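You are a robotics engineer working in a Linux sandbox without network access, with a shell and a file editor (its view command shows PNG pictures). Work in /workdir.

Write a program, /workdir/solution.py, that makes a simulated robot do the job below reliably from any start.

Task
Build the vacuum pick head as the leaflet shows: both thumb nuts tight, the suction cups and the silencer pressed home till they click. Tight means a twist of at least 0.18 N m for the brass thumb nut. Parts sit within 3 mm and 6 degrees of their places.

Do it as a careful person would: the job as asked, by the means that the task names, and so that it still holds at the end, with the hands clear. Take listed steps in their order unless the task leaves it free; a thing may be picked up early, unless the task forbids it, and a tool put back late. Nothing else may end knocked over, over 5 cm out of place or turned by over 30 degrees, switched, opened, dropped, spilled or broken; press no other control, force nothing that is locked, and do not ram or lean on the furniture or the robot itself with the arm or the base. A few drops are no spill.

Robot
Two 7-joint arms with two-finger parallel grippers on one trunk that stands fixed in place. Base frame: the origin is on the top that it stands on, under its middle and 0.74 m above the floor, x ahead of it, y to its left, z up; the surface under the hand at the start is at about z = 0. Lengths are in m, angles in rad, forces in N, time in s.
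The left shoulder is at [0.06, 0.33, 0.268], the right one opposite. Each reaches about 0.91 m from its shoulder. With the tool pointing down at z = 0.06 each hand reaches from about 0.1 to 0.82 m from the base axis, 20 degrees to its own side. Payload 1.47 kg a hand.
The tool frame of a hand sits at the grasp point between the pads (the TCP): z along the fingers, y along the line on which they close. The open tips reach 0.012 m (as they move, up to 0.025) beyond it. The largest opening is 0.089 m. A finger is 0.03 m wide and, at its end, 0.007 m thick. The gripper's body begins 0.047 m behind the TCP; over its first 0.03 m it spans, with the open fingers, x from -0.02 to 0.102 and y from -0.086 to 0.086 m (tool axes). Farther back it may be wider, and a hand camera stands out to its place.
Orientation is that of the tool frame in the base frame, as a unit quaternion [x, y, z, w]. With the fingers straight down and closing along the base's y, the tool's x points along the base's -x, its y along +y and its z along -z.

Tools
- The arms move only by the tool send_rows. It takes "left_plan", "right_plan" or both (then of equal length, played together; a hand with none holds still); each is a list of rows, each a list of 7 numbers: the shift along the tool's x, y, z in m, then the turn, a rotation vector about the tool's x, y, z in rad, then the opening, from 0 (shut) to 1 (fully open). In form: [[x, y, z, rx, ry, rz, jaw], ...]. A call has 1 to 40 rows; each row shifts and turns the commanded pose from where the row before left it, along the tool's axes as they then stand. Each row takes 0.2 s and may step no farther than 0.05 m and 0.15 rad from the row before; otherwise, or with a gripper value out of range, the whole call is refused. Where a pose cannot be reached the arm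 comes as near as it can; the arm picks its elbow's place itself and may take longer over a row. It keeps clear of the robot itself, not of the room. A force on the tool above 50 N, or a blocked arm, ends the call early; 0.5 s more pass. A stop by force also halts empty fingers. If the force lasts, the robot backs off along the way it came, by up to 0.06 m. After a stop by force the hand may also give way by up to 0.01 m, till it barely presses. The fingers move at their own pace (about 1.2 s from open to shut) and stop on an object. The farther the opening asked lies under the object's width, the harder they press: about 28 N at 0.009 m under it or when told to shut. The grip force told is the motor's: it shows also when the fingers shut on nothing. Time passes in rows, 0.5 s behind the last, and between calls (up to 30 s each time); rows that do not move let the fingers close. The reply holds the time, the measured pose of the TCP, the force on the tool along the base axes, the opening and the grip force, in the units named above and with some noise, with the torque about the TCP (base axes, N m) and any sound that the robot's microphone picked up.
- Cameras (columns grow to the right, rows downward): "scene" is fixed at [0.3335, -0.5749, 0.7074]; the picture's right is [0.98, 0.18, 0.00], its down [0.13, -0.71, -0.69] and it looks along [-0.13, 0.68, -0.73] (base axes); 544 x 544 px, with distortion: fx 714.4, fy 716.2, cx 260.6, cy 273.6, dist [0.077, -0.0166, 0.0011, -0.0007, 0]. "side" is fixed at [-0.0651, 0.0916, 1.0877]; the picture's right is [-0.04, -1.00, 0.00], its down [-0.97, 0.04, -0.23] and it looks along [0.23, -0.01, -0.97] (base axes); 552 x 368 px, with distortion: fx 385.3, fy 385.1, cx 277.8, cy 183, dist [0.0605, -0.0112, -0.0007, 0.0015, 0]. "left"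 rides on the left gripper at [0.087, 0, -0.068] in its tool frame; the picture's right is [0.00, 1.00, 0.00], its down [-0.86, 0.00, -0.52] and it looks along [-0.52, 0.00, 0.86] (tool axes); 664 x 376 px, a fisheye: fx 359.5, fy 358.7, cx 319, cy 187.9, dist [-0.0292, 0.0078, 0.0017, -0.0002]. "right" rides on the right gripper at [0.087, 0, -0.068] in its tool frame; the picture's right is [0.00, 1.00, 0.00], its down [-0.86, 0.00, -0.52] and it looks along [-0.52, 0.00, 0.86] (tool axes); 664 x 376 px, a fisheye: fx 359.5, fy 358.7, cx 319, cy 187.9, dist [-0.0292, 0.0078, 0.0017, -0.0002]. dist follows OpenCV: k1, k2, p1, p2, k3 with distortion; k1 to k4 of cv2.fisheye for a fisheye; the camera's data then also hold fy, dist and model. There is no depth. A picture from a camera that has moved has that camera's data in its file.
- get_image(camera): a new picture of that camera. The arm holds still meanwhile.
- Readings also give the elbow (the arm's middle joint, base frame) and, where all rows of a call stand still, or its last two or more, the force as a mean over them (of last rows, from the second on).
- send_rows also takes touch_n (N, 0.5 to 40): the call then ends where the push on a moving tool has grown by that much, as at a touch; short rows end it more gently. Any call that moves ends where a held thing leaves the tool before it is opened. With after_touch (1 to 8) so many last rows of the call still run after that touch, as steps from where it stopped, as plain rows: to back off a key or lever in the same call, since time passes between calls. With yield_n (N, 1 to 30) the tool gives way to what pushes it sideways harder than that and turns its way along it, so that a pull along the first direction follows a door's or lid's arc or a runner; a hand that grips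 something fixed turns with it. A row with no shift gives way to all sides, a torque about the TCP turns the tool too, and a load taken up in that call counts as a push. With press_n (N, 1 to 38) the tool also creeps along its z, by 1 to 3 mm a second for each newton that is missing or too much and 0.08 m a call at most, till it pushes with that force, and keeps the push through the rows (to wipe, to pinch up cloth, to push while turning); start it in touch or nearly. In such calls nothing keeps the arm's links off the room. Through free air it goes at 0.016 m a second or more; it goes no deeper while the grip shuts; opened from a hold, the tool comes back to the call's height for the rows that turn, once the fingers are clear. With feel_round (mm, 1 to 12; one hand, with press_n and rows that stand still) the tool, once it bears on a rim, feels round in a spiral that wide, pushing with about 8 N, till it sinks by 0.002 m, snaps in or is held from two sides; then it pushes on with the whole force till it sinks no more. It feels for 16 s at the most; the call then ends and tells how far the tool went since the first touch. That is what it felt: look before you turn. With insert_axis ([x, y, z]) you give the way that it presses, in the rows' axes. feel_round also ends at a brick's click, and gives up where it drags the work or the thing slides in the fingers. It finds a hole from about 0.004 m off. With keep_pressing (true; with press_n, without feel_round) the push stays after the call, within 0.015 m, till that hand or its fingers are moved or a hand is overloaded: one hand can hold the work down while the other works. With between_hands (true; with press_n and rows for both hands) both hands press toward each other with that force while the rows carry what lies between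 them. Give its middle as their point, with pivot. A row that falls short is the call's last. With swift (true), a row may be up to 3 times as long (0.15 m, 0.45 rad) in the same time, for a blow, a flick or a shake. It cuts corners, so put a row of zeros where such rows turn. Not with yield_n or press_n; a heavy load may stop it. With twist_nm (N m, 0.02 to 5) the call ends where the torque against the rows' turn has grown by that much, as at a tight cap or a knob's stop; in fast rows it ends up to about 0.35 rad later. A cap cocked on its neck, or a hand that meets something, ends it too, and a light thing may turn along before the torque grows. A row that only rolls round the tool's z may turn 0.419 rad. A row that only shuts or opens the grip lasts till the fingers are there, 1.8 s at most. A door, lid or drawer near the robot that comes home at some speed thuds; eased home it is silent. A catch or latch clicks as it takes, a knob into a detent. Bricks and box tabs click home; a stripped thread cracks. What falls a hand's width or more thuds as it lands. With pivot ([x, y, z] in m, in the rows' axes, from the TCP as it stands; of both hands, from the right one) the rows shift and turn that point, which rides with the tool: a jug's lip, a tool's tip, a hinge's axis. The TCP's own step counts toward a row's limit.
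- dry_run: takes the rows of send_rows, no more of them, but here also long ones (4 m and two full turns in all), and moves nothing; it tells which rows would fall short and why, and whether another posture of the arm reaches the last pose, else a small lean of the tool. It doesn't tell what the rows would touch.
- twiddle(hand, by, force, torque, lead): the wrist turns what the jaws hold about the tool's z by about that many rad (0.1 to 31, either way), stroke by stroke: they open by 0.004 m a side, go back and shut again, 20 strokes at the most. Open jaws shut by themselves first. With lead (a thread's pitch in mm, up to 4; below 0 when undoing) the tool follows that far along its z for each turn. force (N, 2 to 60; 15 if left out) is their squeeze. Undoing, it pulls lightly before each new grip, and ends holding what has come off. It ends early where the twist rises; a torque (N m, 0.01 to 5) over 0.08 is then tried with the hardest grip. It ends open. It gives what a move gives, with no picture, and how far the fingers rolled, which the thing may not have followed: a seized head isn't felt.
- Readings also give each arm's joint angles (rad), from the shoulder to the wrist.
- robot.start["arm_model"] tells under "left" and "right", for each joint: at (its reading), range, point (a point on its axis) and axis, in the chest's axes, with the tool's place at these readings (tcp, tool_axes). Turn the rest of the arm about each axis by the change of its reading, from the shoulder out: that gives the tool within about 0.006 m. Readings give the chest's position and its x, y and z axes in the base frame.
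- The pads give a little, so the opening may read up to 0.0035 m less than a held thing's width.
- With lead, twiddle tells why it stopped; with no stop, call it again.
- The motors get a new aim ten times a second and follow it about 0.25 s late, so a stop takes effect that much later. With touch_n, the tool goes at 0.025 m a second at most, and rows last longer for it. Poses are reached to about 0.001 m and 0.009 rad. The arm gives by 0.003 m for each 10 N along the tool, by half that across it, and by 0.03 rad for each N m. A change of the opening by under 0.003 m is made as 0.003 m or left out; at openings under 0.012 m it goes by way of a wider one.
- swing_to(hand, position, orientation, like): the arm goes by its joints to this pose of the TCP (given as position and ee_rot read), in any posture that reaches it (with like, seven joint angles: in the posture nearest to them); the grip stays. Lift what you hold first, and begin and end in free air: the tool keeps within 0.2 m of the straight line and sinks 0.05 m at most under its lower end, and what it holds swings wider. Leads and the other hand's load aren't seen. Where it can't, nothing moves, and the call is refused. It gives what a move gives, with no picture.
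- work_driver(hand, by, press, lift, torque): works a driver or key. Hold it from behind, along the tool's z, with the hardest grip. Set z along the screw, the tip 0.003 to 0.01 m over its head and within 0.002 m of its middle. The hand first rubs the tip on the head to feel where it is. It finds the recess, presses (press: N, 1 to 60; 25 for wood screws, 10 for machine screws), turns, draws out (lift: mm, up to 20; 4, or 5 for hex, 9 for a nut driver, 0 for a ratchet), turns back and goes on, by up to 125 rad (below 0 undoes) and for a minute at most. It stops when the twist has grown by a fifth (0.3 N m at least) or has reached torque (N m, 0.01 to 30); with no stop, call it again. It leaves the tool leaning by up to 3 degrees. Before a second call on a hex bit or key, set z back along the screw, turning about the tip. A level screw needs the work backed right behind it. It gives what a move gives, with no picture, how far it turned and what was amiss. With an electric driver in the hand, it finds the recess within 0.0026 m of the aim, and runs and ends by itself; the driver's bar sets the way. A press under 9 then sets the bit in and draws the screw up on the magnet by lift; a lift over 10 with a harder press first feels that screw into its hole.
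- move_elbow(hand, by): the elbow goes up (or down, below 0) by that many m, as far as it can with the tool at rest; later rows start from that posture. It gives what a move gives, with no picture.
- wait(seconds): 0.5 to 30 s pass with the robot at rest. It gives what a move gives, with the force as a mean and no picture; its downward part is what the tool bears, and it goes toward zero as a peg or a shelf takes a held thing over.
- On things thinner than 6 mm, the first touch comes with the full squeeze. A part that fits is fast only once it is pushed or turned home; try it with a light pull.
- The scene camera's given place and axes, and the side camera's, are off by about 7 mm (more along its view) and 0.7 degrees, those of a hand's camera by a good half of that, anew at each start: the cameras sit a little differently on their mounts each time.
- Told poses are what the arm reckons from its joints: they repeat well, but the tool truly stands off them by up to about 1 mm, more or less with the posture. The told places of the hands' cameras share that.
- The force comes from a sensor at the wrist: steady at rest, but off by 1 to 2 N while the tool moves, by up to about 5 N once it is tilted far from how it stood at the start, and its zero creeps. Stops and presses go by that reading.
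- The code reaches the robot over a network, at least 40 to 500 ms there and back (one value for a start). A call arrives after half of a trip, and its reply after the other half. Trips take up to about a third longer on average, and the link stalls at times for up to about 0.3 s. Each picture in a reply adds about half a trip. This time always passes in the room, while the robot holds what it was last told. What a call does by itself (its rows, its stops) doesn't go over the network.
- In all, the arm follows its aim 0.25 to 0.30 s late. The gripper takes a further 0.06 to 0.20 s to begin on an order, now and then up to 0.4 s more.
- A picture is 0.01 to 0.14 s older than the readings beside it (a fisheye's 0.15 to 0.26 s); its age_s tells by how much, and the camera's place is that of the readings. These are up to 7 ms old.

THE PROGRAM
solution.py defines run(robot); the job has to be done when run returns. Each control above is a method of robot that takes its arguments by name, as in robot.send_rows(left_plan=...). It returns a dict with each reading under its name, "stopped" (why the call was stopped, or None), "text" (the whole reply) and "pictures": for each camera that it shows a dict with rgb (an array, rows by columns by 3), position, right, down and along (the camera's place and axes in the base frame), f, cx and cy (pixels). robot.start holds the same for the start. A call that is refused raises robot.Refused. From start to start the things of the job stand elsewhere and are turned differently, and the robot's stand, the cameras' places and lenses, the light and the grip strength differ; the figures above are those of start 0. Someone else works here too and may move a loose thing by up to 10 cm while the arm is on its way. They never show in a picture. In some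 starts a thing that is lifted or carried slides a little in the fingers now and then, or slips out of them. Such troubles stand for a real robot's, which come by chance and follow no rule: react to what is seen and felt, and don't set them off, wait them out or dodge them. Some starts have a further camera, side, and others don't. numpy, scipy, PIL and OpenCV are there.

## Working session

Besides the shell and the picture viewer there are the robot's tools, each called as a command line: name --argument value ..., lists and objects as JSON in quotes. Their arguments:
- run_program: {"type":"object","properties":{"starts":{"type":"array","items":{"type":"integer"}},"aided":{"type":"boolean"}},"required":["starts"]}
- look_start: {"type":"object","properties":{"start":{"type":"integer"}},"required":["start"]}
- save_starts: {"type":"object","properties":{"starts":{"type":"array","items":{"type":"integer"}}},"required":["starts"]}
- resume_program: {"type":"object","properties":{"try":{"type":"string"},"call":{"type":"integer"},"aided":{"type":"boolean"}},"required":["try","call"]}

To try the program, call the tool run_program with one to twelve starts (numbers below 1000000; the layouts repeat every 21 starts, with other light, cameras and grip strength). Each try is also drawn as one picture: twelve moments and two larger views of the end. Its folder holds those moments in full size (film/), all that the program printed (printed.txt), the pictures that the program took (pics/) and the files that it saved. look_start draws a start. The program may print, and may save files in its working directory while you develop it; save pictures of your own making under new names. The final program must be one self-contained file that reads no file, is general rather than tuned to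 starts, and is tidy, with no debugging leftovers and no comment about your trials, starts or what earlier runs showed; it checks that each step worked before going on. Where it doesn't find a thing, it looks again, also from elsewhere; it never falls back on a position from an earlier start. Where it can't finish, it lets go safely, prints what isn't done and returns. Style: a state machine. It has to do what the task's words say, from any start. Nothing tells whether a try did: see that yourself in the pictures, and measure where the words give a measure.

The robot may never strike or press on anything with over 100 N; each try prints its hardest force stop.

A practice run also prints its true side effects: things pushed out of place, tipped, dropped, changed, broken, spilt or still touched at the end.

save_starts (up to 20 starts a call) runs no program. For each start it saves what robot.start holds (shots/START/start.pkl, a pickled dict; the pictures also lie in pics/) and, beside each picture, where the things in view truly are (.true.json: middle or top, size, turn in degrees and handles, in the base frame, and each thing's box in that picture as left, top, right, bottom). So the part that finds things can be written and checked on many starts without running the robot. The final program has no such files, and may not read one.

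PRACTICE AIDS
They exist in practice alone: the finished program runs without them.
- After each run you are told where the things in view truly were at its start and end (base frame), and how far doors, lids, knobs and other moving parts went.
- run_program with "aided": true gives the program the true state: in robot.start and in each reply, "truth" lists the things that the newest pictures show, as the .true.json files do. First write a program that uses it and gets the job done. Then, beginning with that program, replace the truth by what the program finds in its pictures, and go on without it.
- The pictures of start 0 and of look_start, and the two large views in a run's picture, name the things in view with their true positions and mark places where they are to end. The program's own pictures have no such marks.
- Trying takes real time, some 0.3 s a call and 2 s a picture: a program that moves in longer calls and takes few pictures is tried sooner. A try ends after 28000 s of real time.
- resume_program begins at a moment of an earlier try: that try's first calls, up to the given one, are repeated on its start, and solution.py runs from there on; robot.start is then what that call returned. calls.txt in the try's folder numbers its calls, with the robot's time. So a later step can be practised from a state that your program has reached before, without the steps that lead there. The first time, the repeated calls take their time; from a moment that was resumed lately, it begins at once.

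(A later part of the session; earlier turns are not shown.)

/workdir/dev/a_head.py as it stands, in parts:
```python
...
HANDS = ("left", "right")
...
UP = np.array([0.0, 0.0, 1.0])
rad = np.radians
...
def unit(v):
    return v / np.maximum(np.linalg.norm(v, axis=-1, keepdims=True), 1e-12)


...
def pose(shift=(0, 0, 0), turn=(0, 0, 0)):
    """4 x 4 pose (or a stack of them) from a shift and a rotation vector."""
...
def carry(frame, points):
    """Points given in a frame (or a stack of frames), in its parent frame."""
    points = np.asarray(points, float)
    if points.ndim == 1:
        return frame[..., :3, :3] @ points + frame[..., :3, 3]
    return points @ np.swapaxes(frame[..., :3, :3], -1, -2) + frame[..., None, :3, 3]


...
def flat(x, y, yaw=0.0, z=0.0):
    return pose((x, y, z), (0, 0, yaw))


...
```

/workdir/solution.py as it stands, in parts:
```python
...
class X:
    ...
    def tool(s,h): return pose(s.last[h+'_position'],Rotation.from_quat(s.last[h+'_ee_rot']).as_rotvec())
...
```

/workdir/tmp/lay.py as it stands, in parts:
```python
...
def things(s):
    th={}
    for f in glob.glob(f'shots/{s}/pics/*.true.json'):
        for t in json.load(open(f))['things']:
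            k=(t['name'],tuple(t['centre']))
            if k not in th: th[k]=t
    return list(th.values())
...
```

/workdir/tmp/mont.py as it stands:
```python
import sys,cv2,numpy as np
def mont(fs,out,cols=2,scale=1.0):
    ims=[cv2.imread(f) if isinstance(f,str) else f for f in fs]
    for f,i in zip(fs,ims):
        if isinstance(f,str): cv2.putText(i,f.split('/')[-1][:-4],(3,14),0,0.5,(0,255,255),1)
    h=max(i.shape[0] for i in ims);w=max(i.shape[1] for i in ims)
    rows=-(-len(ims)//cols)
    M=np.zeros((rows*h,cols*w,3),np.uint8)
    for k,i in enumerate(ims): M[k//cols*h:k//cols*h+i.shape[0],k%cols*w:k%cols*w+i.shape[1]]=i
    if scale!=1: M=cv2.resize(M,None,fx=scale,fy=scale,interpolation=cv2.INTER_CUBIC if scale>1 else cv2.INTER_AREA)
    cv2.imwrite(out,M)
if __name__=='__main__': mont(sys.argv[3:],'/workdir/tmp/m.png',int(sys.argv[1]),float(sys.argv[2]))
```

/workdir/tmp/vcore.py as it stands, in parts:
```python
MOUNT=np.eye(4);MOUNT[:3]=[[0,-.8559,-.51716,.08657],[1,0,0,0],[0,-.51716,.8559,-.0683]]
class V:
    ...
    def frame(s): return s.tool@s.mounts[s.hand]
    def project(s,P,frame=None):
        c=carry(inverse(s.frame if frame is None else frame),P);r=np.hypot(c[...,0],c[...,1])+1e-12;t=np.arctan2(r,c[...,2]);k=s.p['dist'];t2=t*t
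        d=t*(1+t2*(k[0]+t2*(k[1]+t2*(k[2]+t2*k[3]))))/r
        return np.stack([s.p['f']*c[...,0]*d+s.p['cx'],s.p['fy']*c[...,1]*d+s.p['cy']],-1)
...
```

```bash
cd /workdir; for s in 10 52 94 14 31; do echo == $s; head -22 runs/008_start$s/printed.txt | sed 's/{.stopped in row[^}]*}//' | grep -av get_image | cut -c1-200; done; ls -l --time-style=full-iso runs/008*/log.pkl | awk '{print $7,$9}'; python tmp/mont.py 3 1 runs/008_start10/pics/0[1-9]*_right.png runs/008_start52/pics/0[1-4]*_right.png
```

```text
== 10
exp 2
pick err [-0.3 -0.5 -0.3] [-0.  2. -0.] 20.3
send_rows r 22.0 None {} [0.3907, -0.1724, 0.0278] [0.7, 0.0, -0.1] [0.01, 0.09, 0.01] 0.0144 28.1
 err [0.1 0.5 0.4] [-3. -0.  1.] 30.1
send_rows r 31.9 touch  [0.3934, -0.5613, 0.0472] [0.3, 0.0, 0.5] [0.02, 0.1, 0.0] 0.0149 28.0
cup off 0.003 depth 0.0007
 err [ 0.  -0.1  0.1] [-3. -0. -0.] 33.0
send_rows r 34.8 touch  [0.3923, -0.5614, 0.0473] [0.2, -0.2, 0.4] [0.03, 0.02, 0.0] 0.0149 27.8
cup off 0.002 depth 0.0006
 err [-0.1  0.  -0.2] [-3. -0. -0.] 35.8
send_rows r 37.5 touch  [0.3915, -0.5616, 0.0474] [0.1, 0.0, 0.2] [0.01, 0.02, 0.01] 0.0149 28.3
cup off 0.001 depth 0.0005
send_rows r 39.1 None {} [0.3916, -0.5617, 0.0473] [-1.4, 1.1, 4.6] [0.04, 0.08, 0.0] 0.0149 27.9
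send_rows r 40.2 None {} [0.3918, -0.5617, 0.0473] [-1.9, 0.8, 8.2] [0.05, 0.1, 0.0] 0.0149 27.7
send_rows r 41.3 None {} [0.3921, -0.5619, 0.0472] [-3.5, 1.9, 12.6] [0.08, 0.15, 0.0] 0.0149 28.1
send_rows r 42.3 None {} [0.3926, -0.5624, 0.0471] [-3.8, 3.5, 16.3] [0.13, 0.16, -0.01] 0.0149 27.9
send_rows r 43.4 None {} [0.3928, -0.5633, 0.0468] [-4.0, 2.8, 19.4] [0.12, 0.2, 0.0] 0.0149 27.7
send_rows r 44.5 None {} [0.3933, -0.5642, 0.0462] [-3.6, 2.0, 20.1] [0.1, 0.2, 0.0] 0.0149 27.4
send_rows r 45.6 None {} [0.3943, -0.5651, 0.0455] [-3.9, 0.3, 22.7] [0.1, 0.17, 0.01] 0.0149 27.6
== 52
exp 4
pick err [-0.2 -0.5 -0.2] [-2.  2.  4.] 19.4
send_rows r 20.8 None {} [0.3909, -0.1718, 0.0278] [-0.1, 0.0, 0.1] [0.0, -0.01, 0.0] 0.0145 28.3
 err [-0.3  0.1  0.3] [-0.  3.  1.] 29.3
send_rows r 30.8 touch  [0.3931, -0.5613, 0.0475] [-0.3, 0.0, 0.9] [0.01, 0.0, 0.01] 0.0147 27.7
cup off 0.003 depth 0.0004
send_rows r 41.1 stopped in row 5 (right hand): it sank and bears again, or is held from two sides; the commanded pose is now the measured one {'the right tool went since the first touch': [-0.0038, 0
0.0085 clock: 41.1
left_position: [0.0684, 0.7295, 0.3495]
left_ee_rot: [0.716, 0.698, 0.001, 0.0]
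left_force: [-0.1, 0.0, -0.2]
left_mean force: [-0.16, 0.01, -0.26]
left_wrist_torque: [0.01, -0.01, -0.01]
left_opening: 0.0888
left_grip_force: 0.1
left_joint angles: [-0.485, -0.447, -0.84, 1.955, -0.326, 1.497, 0.298]
left_elbow: [-0.042, 0.3199, 0.5471]
right_position: [0.3895, -0.5582, 0.0394]
right_e
== 94
exp 0
pick err [-0.4 -0.2 -0.1] [1. 1. 3.] 16.3
send_rows r 18.3 None {} [0.2399, -0.1903, 0.0277] [-0.2, 0.8, 0.0] [-0.1, -0.02, -0.15] 0.0481 27.8
send_rows r 22.5 touch  [0.3195, -0.1898, 0.0279] [-0.5, 0.0, -6.5] [0.26, -0.04, 0.01] 0.0481 27.4
send_rows r 24.0 None {} [0.3195, -0.1898, 0.0279] [-0.2, 0.2, 0.2] [-0.02, -0.02, -0.01] 0.0695 0.1
[([0.32, -0.234, 0.024], 90.0, 0)]
pick err [-0.1  0.  -0.5] [-1.  1.  1.] 33.9
send_rows r 35.9 None {} [0.2254, -0.5839, 0.0346] [-0.3, -0.2, 0.4] [0.03, -0.04, 0.0] 0.0481 26.7
 err [-0.4 -0.2  0.1] [-1.  1. -3.] 42.6
depth 0.0115
send_rows r 46.1 None {} [0.3203, -0.2588, 0.0574] [-0.2, 0.3, 0.1] [-0.05, -0.03, 0.01] 0.0659 0.2
pick err [ 0.2 -0.7 -0.3] [-3.  3.  4.] 53.1
send_rows r 55.1 None {} [0.3897, -0.5622, 0.0237] [-0.8, 0.2, 0.2] [-0.3, -0.06, -0.04] 0.0481 27.5
 err [-0.2  0.2 -0.1] [0. 3. 3.] 61.1
send_rows r 63.8 touch  [0.3201, -0.2588, 0.0592] [-0.1, -0.1, -2.4] [0.01, -0.01, 0.01] 0.0481 27.3
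depth 0.0127
send_rows r 65.0 None {} [0.3202, -0.2588, 0.0592] [-0.3, -0.1, -0.1] [0.02, -0.05, 0.0] 0.0655 0.1
pick err [-0.5 -0.1 -0.3] [-6. -1. -2.] 73.4
send_rows r 74.9 None {} [0.2884, -0.047, 0.0268] [-0.5, -0.4, 0.2] [0.02, -0.04, 0.0] 0.0279 27.5
 err [ 0.1 -0.3 -0.1] [-1.  2. -0.] 82.0
send_rows r 84.0 touch  [0.32, -0.3555, 0.0739] [-0.8, -0.1, -0.2] [0.03, -0.07, -0.01] 0.0279 27.6
== 14
D
pick err [ 0.   0.3 -0.1] [-2.  3. -3.] 15.7
send_rows l 17.1 None {} [0.2079, 0.0754, 0.0303] [-0.2, 0.6, 0.3] [-0.09, -0.02, 0.0] 0.0216 28.1
send_rows l 22.6 stopped in row 1 (left hand): the held thing left the tool; the commanded pose is now the measured one  [0.1906, -0.2092, 0.0923] [-0.1, 0.1, -0.1] [-0.01, -0.01, 0.0] 0.0 22.4
 err [0.4 0.3 0. ] [-1.  1. -3.] 22.6
filter off (0.003, 0) depth -0.0216
 err [ 0.2  0.6 -0.5] [-1.  1. -3.] 25.9
send_rows l 27.6 touch  [0.192, -0.2093, 0.0515] [0.2, 0.1, 0.5] [0.02, 0.04, 0.0] 0.0 22.9
filter off (0.002, 0) depth 0.0029
 err [-0.2  0.9 -0.2] [-4.  1. -3.] 28.5
send_rows l 30.1 touch  [0.19, -0.2059, 0.0514] [0.5, -0.4, 0.6] [0.03, 0.06, 0.0] 0.0 22.6
filter off (0, 0.003) depth 0.003
 err [0.7 0.6 0.2] [-4.  1. -3.] 31.0
send_rows l 32.9 touch  [0.1905, -0.2076, 0.0515] [0.2, -0.2, 0.9] [0.03, 0.04, 0.0] 0.0 22.7
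filter off (0, 0.002) depth 0.0029
 err [ 0.1  0.3 -0.2] [-1.  1. -3.] 33.7
send_rows l 35.5 touch  [0.1913, -0.2091, 0.0513] [-0.7, 0.3, 0.3] [-0.03, -0.09, 0.0] 0.0 22.2
filter off (0.0012, 0) depth 0.0031
 err [ 0.   0.3 -0.6] [-1.  1. -3.] 36.3
send_rows l 38.0 touch  [0.1903, -0.2092, 0.0512] [0.1, 0.2, 0.2] [-0.02, 0.02, 0.0] 0.0 22.7
== 31
exp 3
send_rows r 21.1 None {} [0.0612, 0.0523, 0.0294] [0.3, 0.3, 4.1] [-0.09, 0.03, 0.02] 0.0156 27.5
 err [-0.1  0.   0.3] [-2. -1.  1.] 27.5
send_rows r 28.9 touch  [0.2432, -0.1133, 0.0534] [0.1, 0.4, 0.5] [-0.08, 0.02, 0.02] 0.0156 27.6
sil off 0.003 depth -0.0014
 err [-0.3  0.2 -0.3] [-2. -1.  1.] 29.8
send_rows r 31.2 touch  [0.2419, -0.1137, 0.0534] [-0.6, 0.3, 0.8] [-0.06, -0.01, 0.04] 0.0156 28.2
sil off 0.002 depth -0.0014
 err [-0.4 -0.1 -0.5] [-0. -0.  1.] 32.1
send_rows r 33.5 touch  [0.2409, -0.1136, 0.0532] [0.2, 1.0, 0.3] [-0.12, 0.01, 0.03] 0.0156 28.0
sil off 0.001 depth -0.0012
 err [ 0.  -0.8  0.2] [-0. -0.  1.] 34.5
send_rows r 35.9 touch  [0.24, -0.1134, 0.0532] [0.2, 0.9, 0.2] [-0.13, 0.0, 0.04] 0.0156 27.5
sil off 0 depth -0.0012
send_rows r 37.2 None {} [0.24, -0.1134, 0.0531] [-1.2, -0.7, 6.5] [-0.15, 0.03, 0.04] 0.0156 27.7
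send_rows r 38.1 None {} [0.24, -0.1134, 0.0531] [-2.5, -2.5, 12.9] [-0.18, 0.1, 0.03] 0.0156 28.0
send_rows r 39.0 None {} [0.24, -0.1134, 0.0531] [-4.0, -4.4, 19.4] [-0.2, 0.12, 0.03] 0.0156 28.0
send_rows r 40.0 None {} [0.2401, -0.1133, 0.0531] [-5.4, -6.1, 25.8] [-0.24, 0.14, 0.04] 0.0156 28.0
send_rows r 40.9 None {} [0.2401, -0.1133, 0.053] [-6.9, -7.6, 32.0] [-0.3, 0.17, 0.05] 0.0156 28.6
01:13:47.711589022 runs/008_start10/log.pkl
01:11:54.767635830 runs/008_start14/log.pkl
01:12:36.931586037 runs/008_start31/log.pkl
01:13:58.585110961 runs/008_start52/log.pkl
01:13:54.868820483 runs/008_start94/log.pkl
```

View /workdir/tmp/m.png

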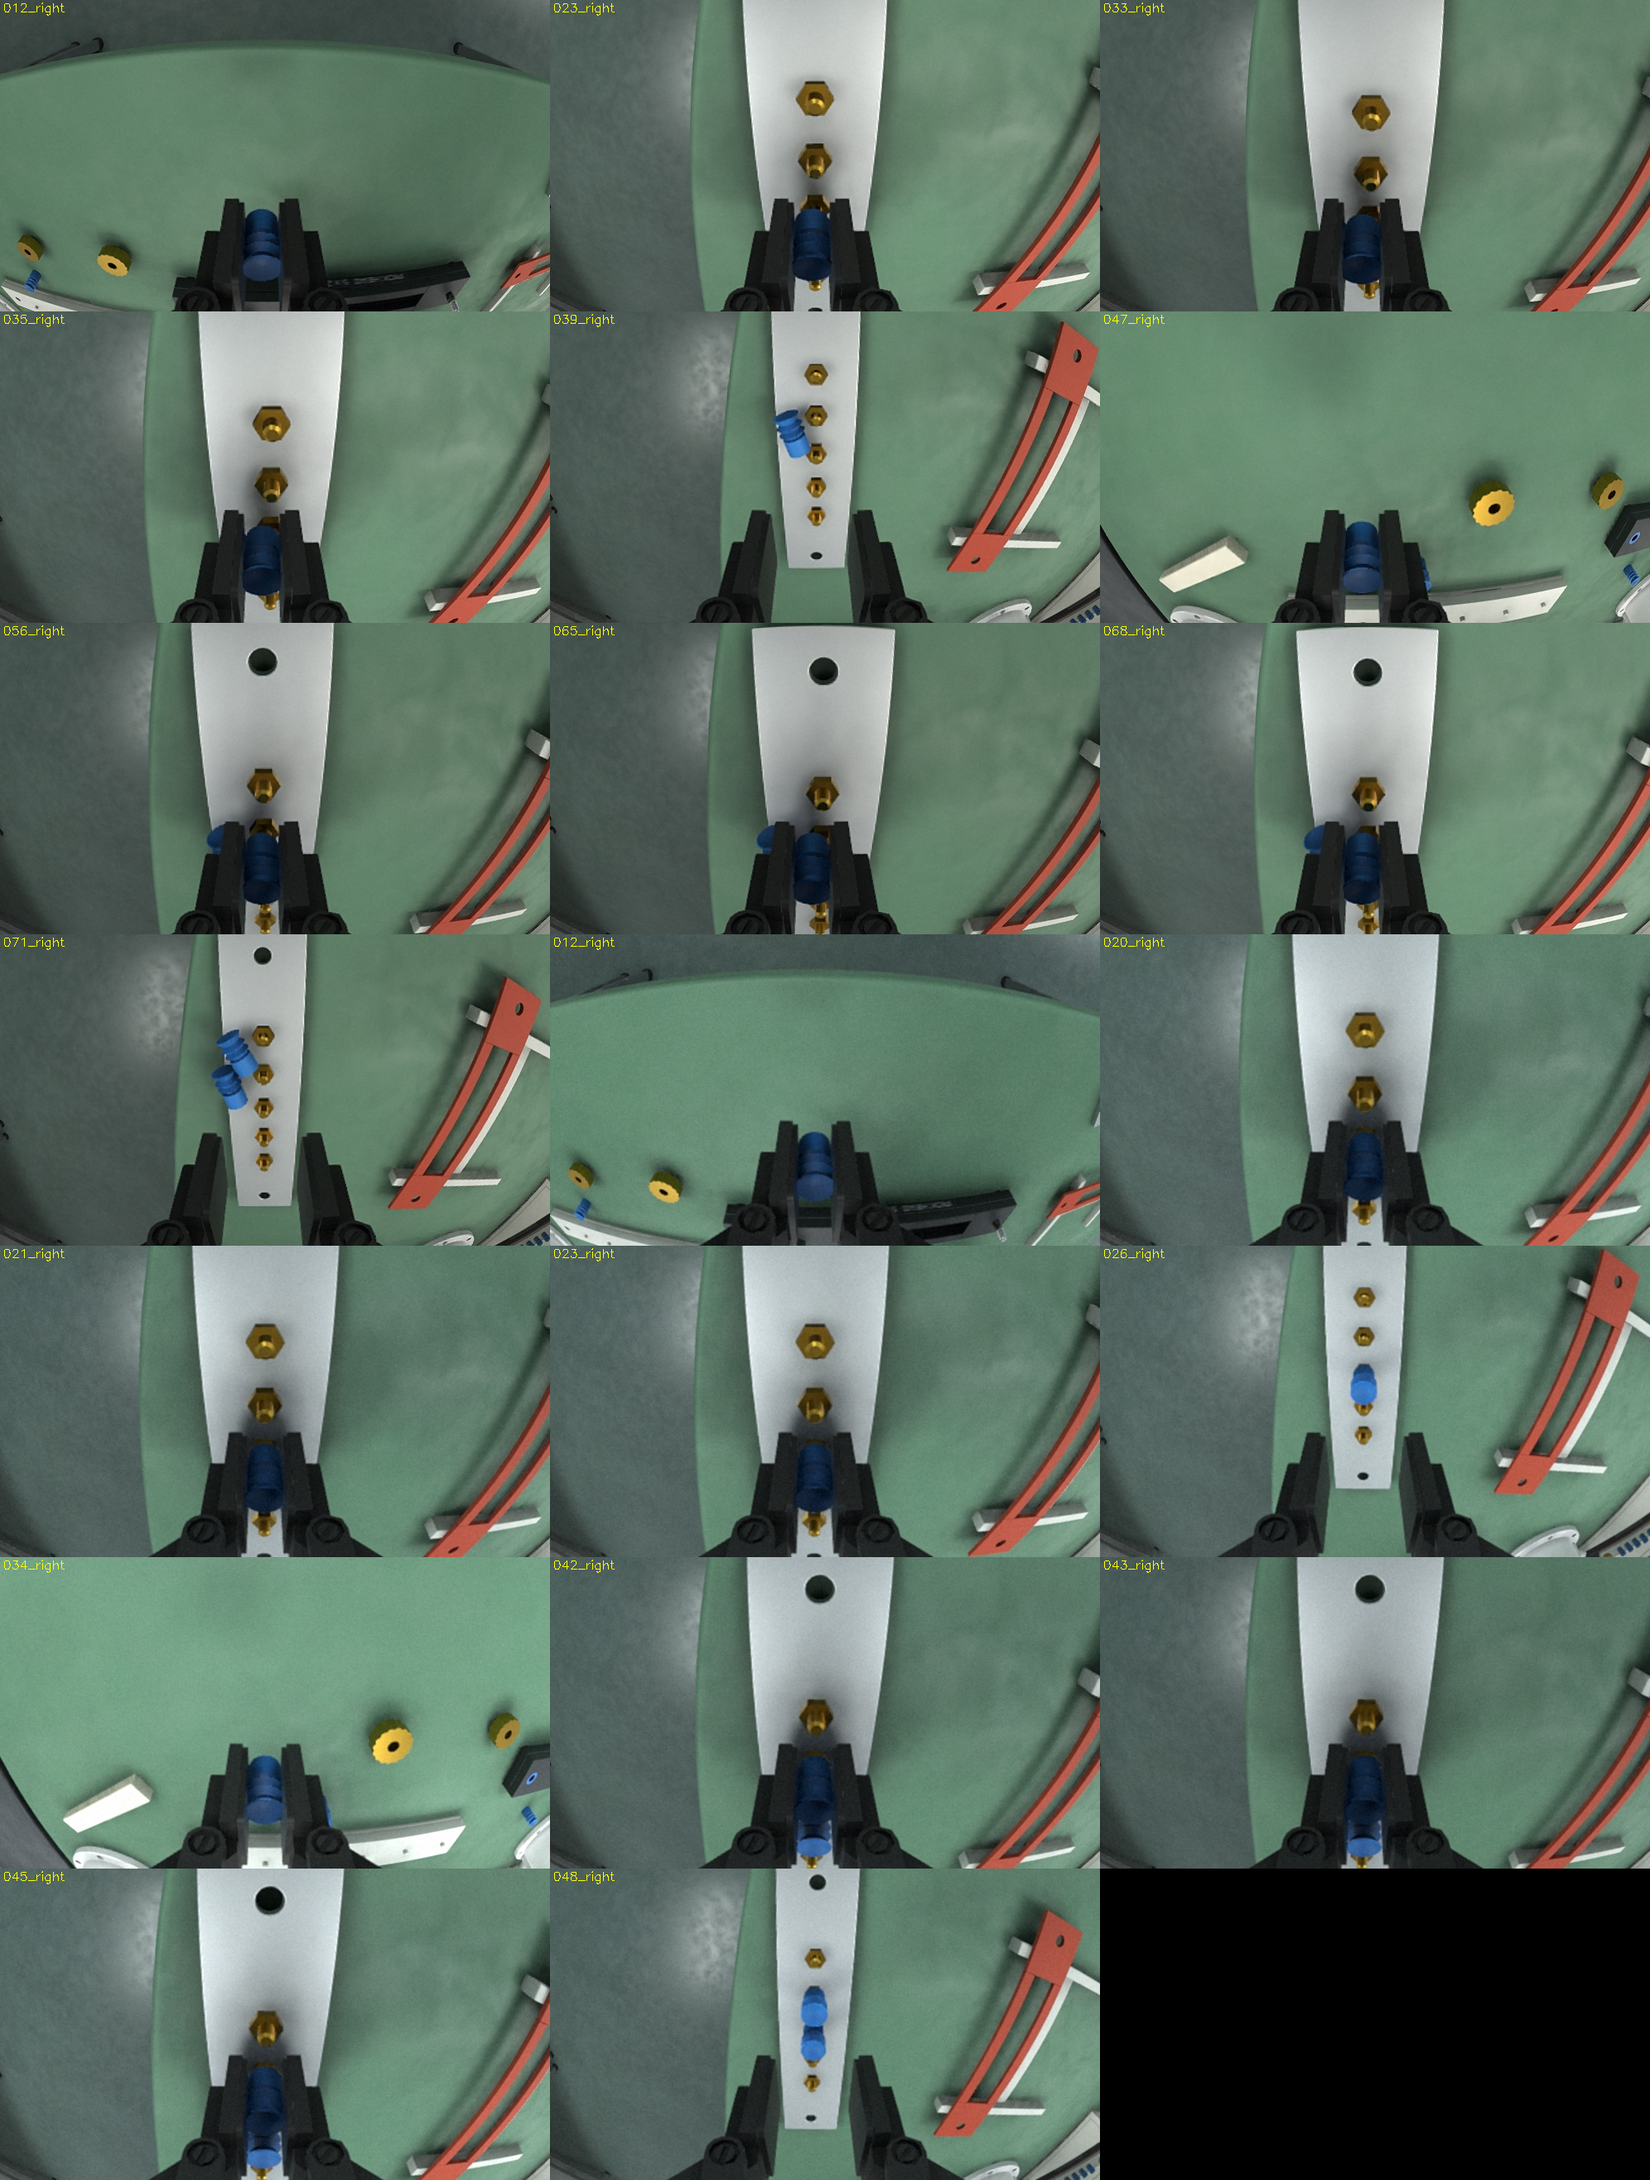

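```bash
cd /workdir
python tmp/mont.py 3 0.9 runs/008_start14/pics/0[1-9]*_left.png runs/008_start31/pics/0[0-9][1-9]_right.png; cat runs/008_start14/calls.txt | head -16 | tr '\n' ';'; python - <<'E'
import pickle
for l in pickle.load(open('runs/008_start14/log.pkl','rb'))[:2]:
    print(l['read']['left_opening'],l['read']['left_position'],l['read']['left_joint angles'],[(t['centre'],t['tilt']) for t in l['truth'] if 'filter' in t['name']])
E
```

```text
1 0.8 s send_rows;2 1.6 s send_rows;3 4.7 s send_rows;4 12.5 s send_rows;5 14.2 s swing_to;6 15.7 s send_rows;7 17.1 s send_rows;8 18.1 s send_rows;9 18.2 s get_image;10 20.9 s send_rows;11 21.9 s swing_to;12 22.0 s get_image;13 22.6 s send_rows;14 24.8 s send_rows;15 25.9 s send_rows;16 27.6 s send_rows;0.0216 [0.2077, 0.0751, 0.0903] [1.042, -0.353, 0.002, 2.838, 0.005, 0.654, 2.068] [([0.208, 0.075, 0.066], 0)]
0.0208 [0.1899, -0.2092, 0.0945] [1.332, 0.435, 0.003, 1.866, 0.002, 0.84, 2.902] [([0.19, -0.209, 0.024], 1)]
```

View /workdir/tmp/m.png

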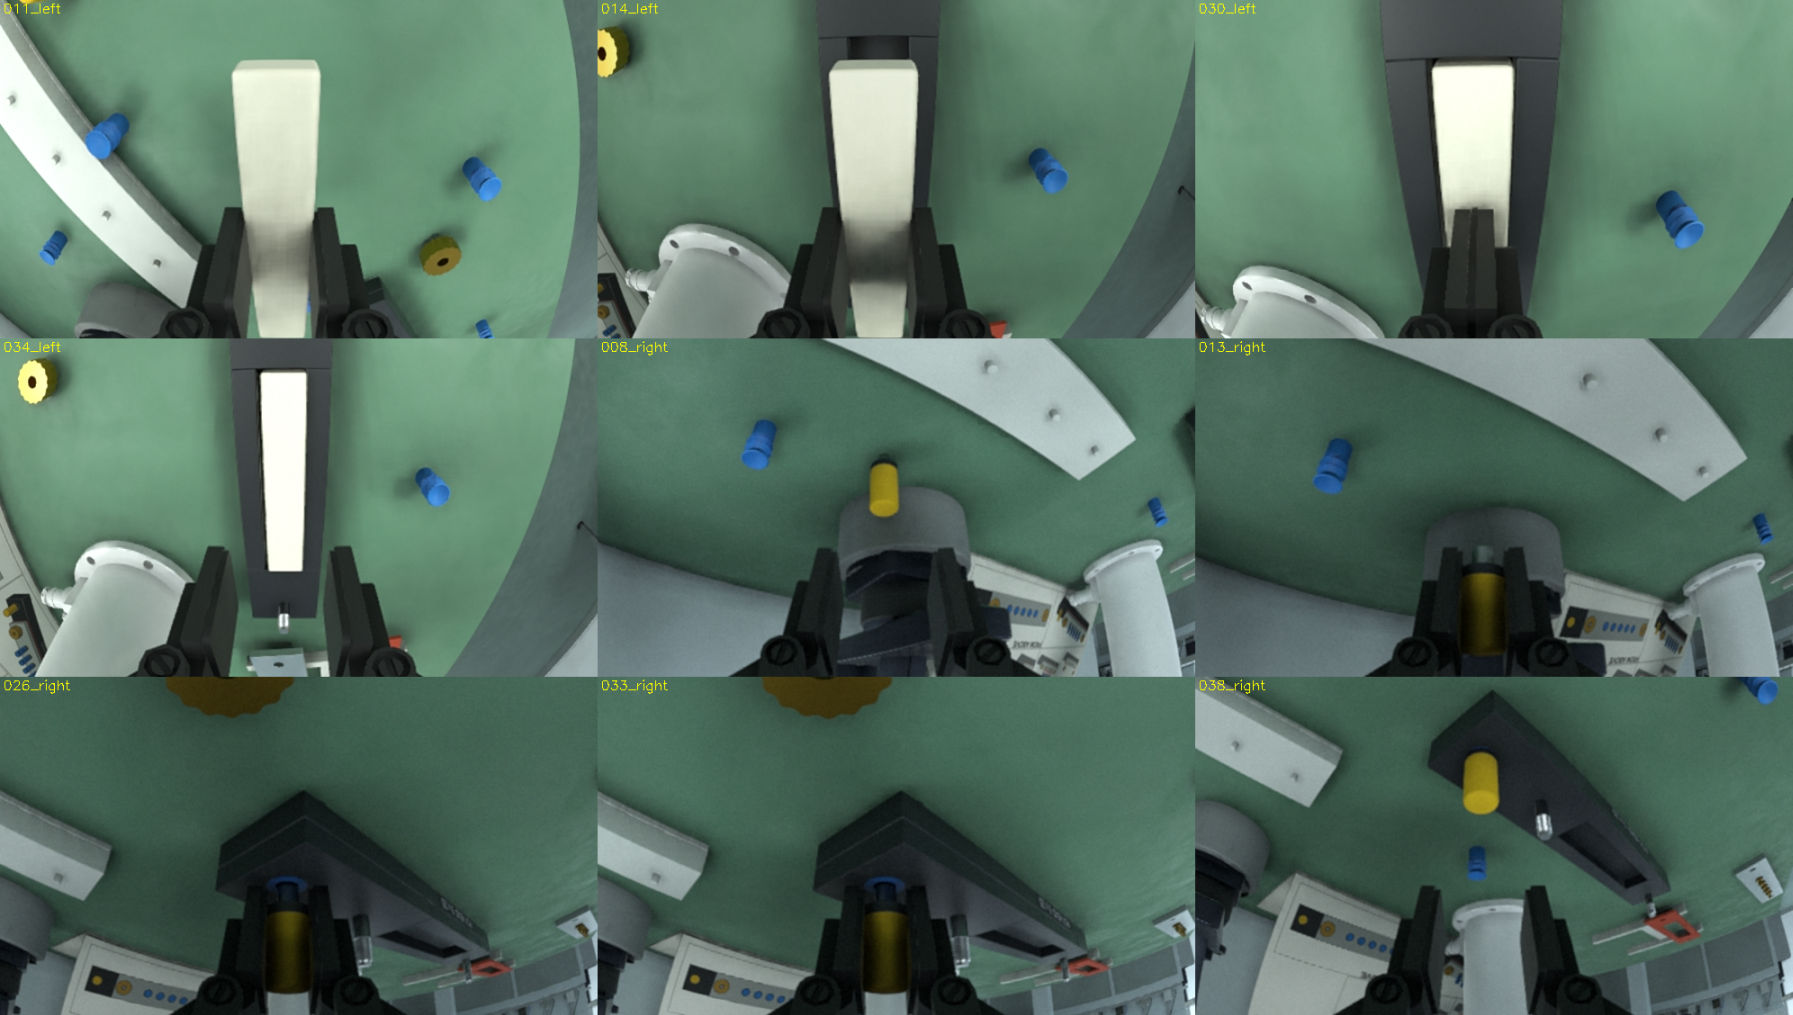

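```bash
cd /workdir; cat tmp/caps.py; cat tmp/ov.py; cat tmp/t1.py; head -4 runs/008_start73/printed.txt; python - <<'E'
import sys,pickle; sys.path.insert(0,'tmp')
from lay import *
for s in range(21):
  print(s,[(t['name'][-6:],t['centre'],t['tilt']) for t in things(s) if t['name'] in('suction cup','brass thumb nut','plug-in silencer','sintered filter') and (t['foot_top_z'][0]>.002 or t['tilt'])])
d=pickle.load(open('shots/0/start.pkl','rb'));print([ (j['range']) for j in d['arm_model']['right']['joints']] if 'joints' in d['arm_model']['right'] else d['arm_model']['right'].keys())
E
```

```text
CAPS=[(0,(0,0,0),(0,0,.16),.046),(1,(0,0,.16),(0,0,.267),.046),(1,(0,-.01,.267),(0,.07,.267),.046),
(2,(0,.08,.267),(0,.08,.385),.044),(2,(0,.08,.385),(0,0,.385),.044),(2,(0,0,.385),(0,0,.46),.043),
(3,(0,0,.46),(.0525,0,.56),.043),(4,(.0525,-.07,.56),(.13,-.07,.48),.04),(4,(.13,-.07,.48),(.13,0,.42),.04),(4,(.13,0,.42),(.13,0,.36),.04),
(5,(.13,0,.36),(.13,0,.2175),.04),(6,(.13,0,.2175),(.206,0,.2175),.04),(6,(.206,0,.2175),(.206,0,.12),.04),
(7,(.206,-.015,.07),(.206,.015,.07),.04),(7,(.24,0,.10),(.293,0,.05),.008),(7,(.293,0,.04),(.296,0,.045),.02),(7,(.16,0,.08),(.16,0,.085),.02)]
POST=[((0,0,0.02),(0,0,.03),.045),((-.08,0,.1),(.05,0,.1),.02),((-.02,0,.1),(-.15,0,.7),.02)]
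import numpy as np,cv2,pickle,sys
from scipy.spatial.transform import Rotation as Rot
def proj(p,P):
    c=(np.atleast_2d(P)-p['position'])@np.array([p['right'],p['down'],p['along']]).T
    x,y=c[:,0]/c[:,2],c[:,1]/c[:,2];d=p['dist'];r2=x*x+y*y
    k=1+d[0]*r2+d[1]*r2*r2
    return np.c_[p['f']*x*k+p['cx'],p['fy']*y*k+p['cy']],c[:,2]
# canonical zero pose
PT=np.array([[0,0,.267],[0,0,.267],[0,0,.56],[.0525,0,.56],[.13,0,.2175],[.13,0,.2175],[.206,0,.1205]])
AX=np.array([[0,0,1],[0,1,0],[0,0,1],[0,-1,0],[0,0,-1],[0,1,0],[0,0,-1.]])
TCP=np.array([.206,0,.1205-.15])
def frames(q):
    T=np.eye(4);o=[T]
    for i in range(7):
        R=Rot.from_rotvec(AX[i]*q[i]).as_matrix();M=np.eye(4);M[:3,:3]=R;M[:3,3]=PT[i]-R@PT[i];T=T@M;o.append(T)
    return o
exec(open('tmp/caps.py').read())
ims=[]
for s,cam in eval(sys.argv[1]):
    d=pickle.load(open(f'shots/{s}/start.pkl','rb'));p=d['pictures'][cam];K=2 if cam=='side' else 1.5
    im=cv2.resize(p['rgb'][...,::-1],None,fx=K,fy=K,interpolation=cv2.INTER_CUBIC)
    def cap(a,b,r,col):
        m=np.zeros(im.shape[:2],np.uint8)
        uv,z=proj(p,np.linspace(a,b,25))
        for u,zz in zip(uv,z):
            if zz>.15 and np.abs(u).max()<1500: cv2.circle(m,tuple(int(v*K) for v in u),int(r/zz*p['f']*K),255,-1)
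        cv2.drawContours(im,cv2.findContours(m,0,1)[0],-1,col,1)
    for h,sg in(('left',-1),('right',1)):
        q=np.array(d[h+'_joint angles']);q[3]=np.pi-q[3];F=[np.diag([1,sg,1,1])@f for f in frames(q)];B=np.array([.06,-.33*sg,0])
        print(s,h,np.round((F[7]@[*TCP,1])[:3]+B-d[h+'_position'],4),np.round(q,2))
        for l,a,b,r in CAPS: cap((F[l]@[*a,1])[:3]+B,(F[l]@[*b,1])[:3]+B,r,[(0,0,255),(0,255,0),(255,0,0),(0,255,255)][l%4])
    for a,b,r in POST: cap(np.array(a),np.array(b),r,(255,0,255))
    ims.append(im)
sys.path.insert(0,'tmp');from mont import mont
mont(ims,'tmp/m.png',2,0.8)
exec(open('dev/a_head.py').read())
import pickle
for s in (1,5,16,7):
  d=pickle.load(open(f'shots/{s}/start.pkl','rb'))
  for h in HANDS:
    T=pose(d[h+'_position'],Rotation.from_quat(d[h+'_ee_rot']).as_rotvec())
    q,room=posture(h,T); P=to_polar(h,T,d[h+'_joint angles'][6])
    print(h,np.round(q,2),round(room,2),d[h+'_joint angles'],np.round(P,2),np.abs(from_polar(h,P)-T).max().round(6))
# FK check for tilted
rng=np.random.default_rng(0)
P=rng.uniform([.1,-2,0,-.7,-.7,-3],[.75,2,.3,.7,.7,3],(2000,6))
T=from_polar('left',P);q,room=posture('left',T)
F=pose(SHOULDER)
for n in range(7): F=F@pose(JOINT_POINTS[n],(q-JOINT_ZERO)[:,n,None]*JOINT_AXES[n])@pose(-JOINT_POINTS[n])
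F=mirrored('left',F@pose((.206,0,-.1465-.15))@POINTING_DOWN)
ok=room>0; print(ok.mean(),np.abs(F-T)[ok].max(),np.percentile(np.abs(F-T)[ok].max((1,2)),[50,90,99]),arm_beads('left',q).shape)
exp 1
swing err [-0.3 -0.3  0.1] [-4.  2. -2.] 15.7
still err [-0.2 -0.2  0.4] [-4. -0. -4.] 17.0
dx0.0003 err [-0.5 -0.2  0.4] [-4. -0. -4.] 17.8
0 [('on cup', [0.091, 0.023, 0.007], 90)]
1 []
2 []
3 []
4 [('on cup', [0.228, -0.202, 0.028], 0)]
5 [('on cup', [0.292, 0.445, 0.025], 0)]
6 []
7 []
8 []
9 [('on cup', [0.338, -0.112, 0.025], 0)]
10 []
11 [('on cup', [0.077, 0.051, 0.028], 0), ('on cup', [0.223, -0.005, 0.028], 0)]
12 [('on cup', [0.149, 0.541, 0.007], 87)]
13 []
14 []
15 []
16 [('on cup', [0.229, -0.716, 0.012], 180)]
17 []
18 []
19 [('on cup', [0.173, 0.637, 0.028], 0)]
20 [('on cup', [0.057, 0.074, 0.025], 0), ('on cup', [0.261, 0.077, 0.028], 0)]
dict_keys(['at', 'range', 'point', 'axis', 'slides', 'tcp', 'tool_axes'])
```

```bash
cd /workdir; cat > tmp/t4.py <<'E'
exec(open('dev/a_head.py').read());exec(open('tmp/vcore.py').read())
import pickle,sys
sys.path.insert(0,'tmp');from mont import mont
from lay import things
D=pickle.load(open('tmp/D0.pkl','rb'))
mounts={h:MOUNT@pose([D[f'{h[0]}c{k}'] for k in range(3)],[D[f'{h[0]}c{k}'] for k in range(3,6)]) for h in HANDS}
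def top(l,F,z,a,b,S,m=mounts):
    v=V(l,m);X,Y=np.meshgrid(np.arange(-a,a,1/S),np.arange(b,-b,-1/S));uv=v.project(carry(F,np.dstack([X,Y,0*X+z]))).astype(np.float32)
    im=cv2.remap(l['pic']['rgb'][...,::-1].copy(),uv,None,cv2.INTER_CUBIC)
    for t in np.arange(-.3,.3,.01):
        c=(0,255,255) if abs(t)<1e-6 else (255,0,255); k=12 if abs(round(t*100))%5==0 else 5
        cv2.line(im,(int((t+a)*S),0),(int((t+a)*S),k),c);cv2.line(im,(0,int((b-t)*S)),(k,int((b-t)*S)),c)
    return im
if __name__=='__main__':
  L=pickle.load(open('runs/007_start10/log.pkl','rb'));L6=pickle.load(open('runs/006_start10/log.pkl','rb'))
  F=flat(.18,-.585,rad(91));print([(i,l['tag']) for i,l in enumerate(L6)])
  ims=[top(L[5],F,.014,.11,.11,2500)]
  best=sorted(L6,key=lambda l:np.linalg.norm(V(l,mounts).frame[:3,3]-[.18,-.585,.1]))[:1]
  ims+=[top(l,F,.014,.11,.11,2500) for l in best]
  F=flat(.15,.075,rad(90));best=sorted(L6,key=lambda l:np.linalg.norm(V(l,mounts).frame[:3,3]-[.2,.075,.15]))[:1]
  ims+=[top(l,F,.016,.15,.11,2000) for l in best]
  for s,cam in((0,'scene'),(3,'scene'),(13,'scene')):
    d=pickle.load(open(f'shots/{s}/start.pkl','rb'));p=d['pictures'][cam];t=[t for t in things(s) if 'leaflet' in t['name']][0];F=flat(*t['centre'][:2],rad(t['yaw']));im=p['rgb'][...,::-1].copy()
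    def pr(P):
        c=(carry(F,P)-p['position'])@np.array([p['right'],p['down'],p['along']]).T;x=c[:,:2]/c[:,2:];r2=(x*x).sum(1)[:,None];return (x*(1+p['dist'][0]*r2+p['dist'][1]*r2*r2)*p['f']+[p['cx'],p['cy']]).astype(np.int32)
    for x in(-.21,.21): cv2.polylines(im,[pr([[x,-.0965,0],[x,.06,.265],[x,.0965,0]])],True,(0,0,255))
    ims.append(im)
  mont(ims,'tmp/m.png',3,1)
E
python tmp/t4.py
```

```text
[(0, 'manifold'), (1, 'manifold'), (2, 'manifold'), (3, 'manifold'), (4, 'stud'), (5, 'port'), (6, 'port'), (7, 'port'), (8, 'gasket'), (9, 'gasket'), (10, 'gasket'), (11, 'gasket'), (12, 'plate'), (13, 'plate'), (14, 'plate'), (15, 'plate'), (16, 'plate'), (17, 'nut'), (18, 'nut'), (19, 'nut'), (20, 'nut'), (21, 'nut'), (22, 'cup'), (23, 'cup'), (24, 'cup'), (25, 'silencer'), (26, 'silencer'), (27, 'manifold'), (28, 'manifold'), (29, 'manifold'), (30, 'manifold'), (31, 'fingers'), (32, 'fingers'), (33, 'fingers'), (34, 'fingers'), (35, 'fingers'), (36, 'fingers')]
```

View /workdir/tmp/m.png

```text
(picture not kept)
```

```bash
cd /workdir
python - <<'E'
import pickle
d=pickle.load(open('/workdir/shots/0/start.pkl','rb'));m=d['arm_model']['right'];print(m['range']);print([k for k in d if k not in('pictures',)])
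E
cat > tmp/t5.py <<'E'
exec(open('tmp/t4.py').read().split("if __name__")[0])
L6=pickle.load(open('runs/006_start10/log.pkl','rb'))
ims=[]
for i,P in((25,(.061,.052,.02)),(26,(.061,.052,.02)),(22,None),(23,None),(24,None),(17,(.289,-.047,.008)),(19,(.289,-.047,.008))):
    l=L6[i];v=V(l,mounts)
    if P is None: P=min([t['centre'] for t in l['truth'] if t['name']=='suction cup'],key=lambda c:np.linalg.norm(c-v.tool[:3,3]))
    u=v.project(np.array([P]))[0];c=cv2.getRectSubPix(l['pic']['rgb'][...,::-1].copy(),(110,110),tuple(map(float,u)));c=cv2.resize(c,None,fx=4,fy=4,interpolation=cv2.INTER_CUBIC)
    e=unit(v.frame[:3,3]-P);s=unit(np.cross(e,UP));print(i,np.degrees(np.arcsin(e[2])).round(),np.linalg.norm(v.frame[:3,3]-P).round(3))
    for z in np.arange(0,.0401,.005):
        for r in(.004,.0075,-.0075,-.004):
            q=(v.project(np.array([[P[0],P[1],z]+s*r]))[0]-u+55)*4;cv2.circle(c,tuple(q.astype(int)),1,(255,0,255),-1)
    ims.append(c)
L=pickle.load(open('runs/008_start31/log.pkl','rb'));ims.append(cv2.resize(np.clip(L[2]['pic']['rgb'][190:340,245:395,::-1]*2.,0,255).astype(np.uint8),(440,440),interpolation=cv2.INTER_CUBIC))
mont(ims,'tmp/m.png',4,1)
E
python tmp/t5.py
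```

```text
[[-3.05433, 3.05433], [-2.02458, 2.05949], [-3.05433, 3.05433], [-0.05236, 3.15905], [-3.05433, 3.05433], [-1.65806, 3.10669], [-3.05433, 3.05433]]
['stopped', 'text', 'clock', 'left_position', 'left_ee_rot', 'left_force', 'left_wrist_torque', 'left_opening', 'left_grip_force', 'left_joint angles', 'left_elbow', 'right_position', 'right_ee_rot', 'right_force', 'right_wrist_torque', 'right_opening', 'right_grip_force', 'right_joint angles', 'right_elbow', 'chest position', 'chest axes', 'arm_model']
25 38.0 0.161
26 25.0 0.14
22 61.0 0.136
23 60.0 0.136
24 22.0 0.111
17 44.0 0.175
19 43.0 0.179
```

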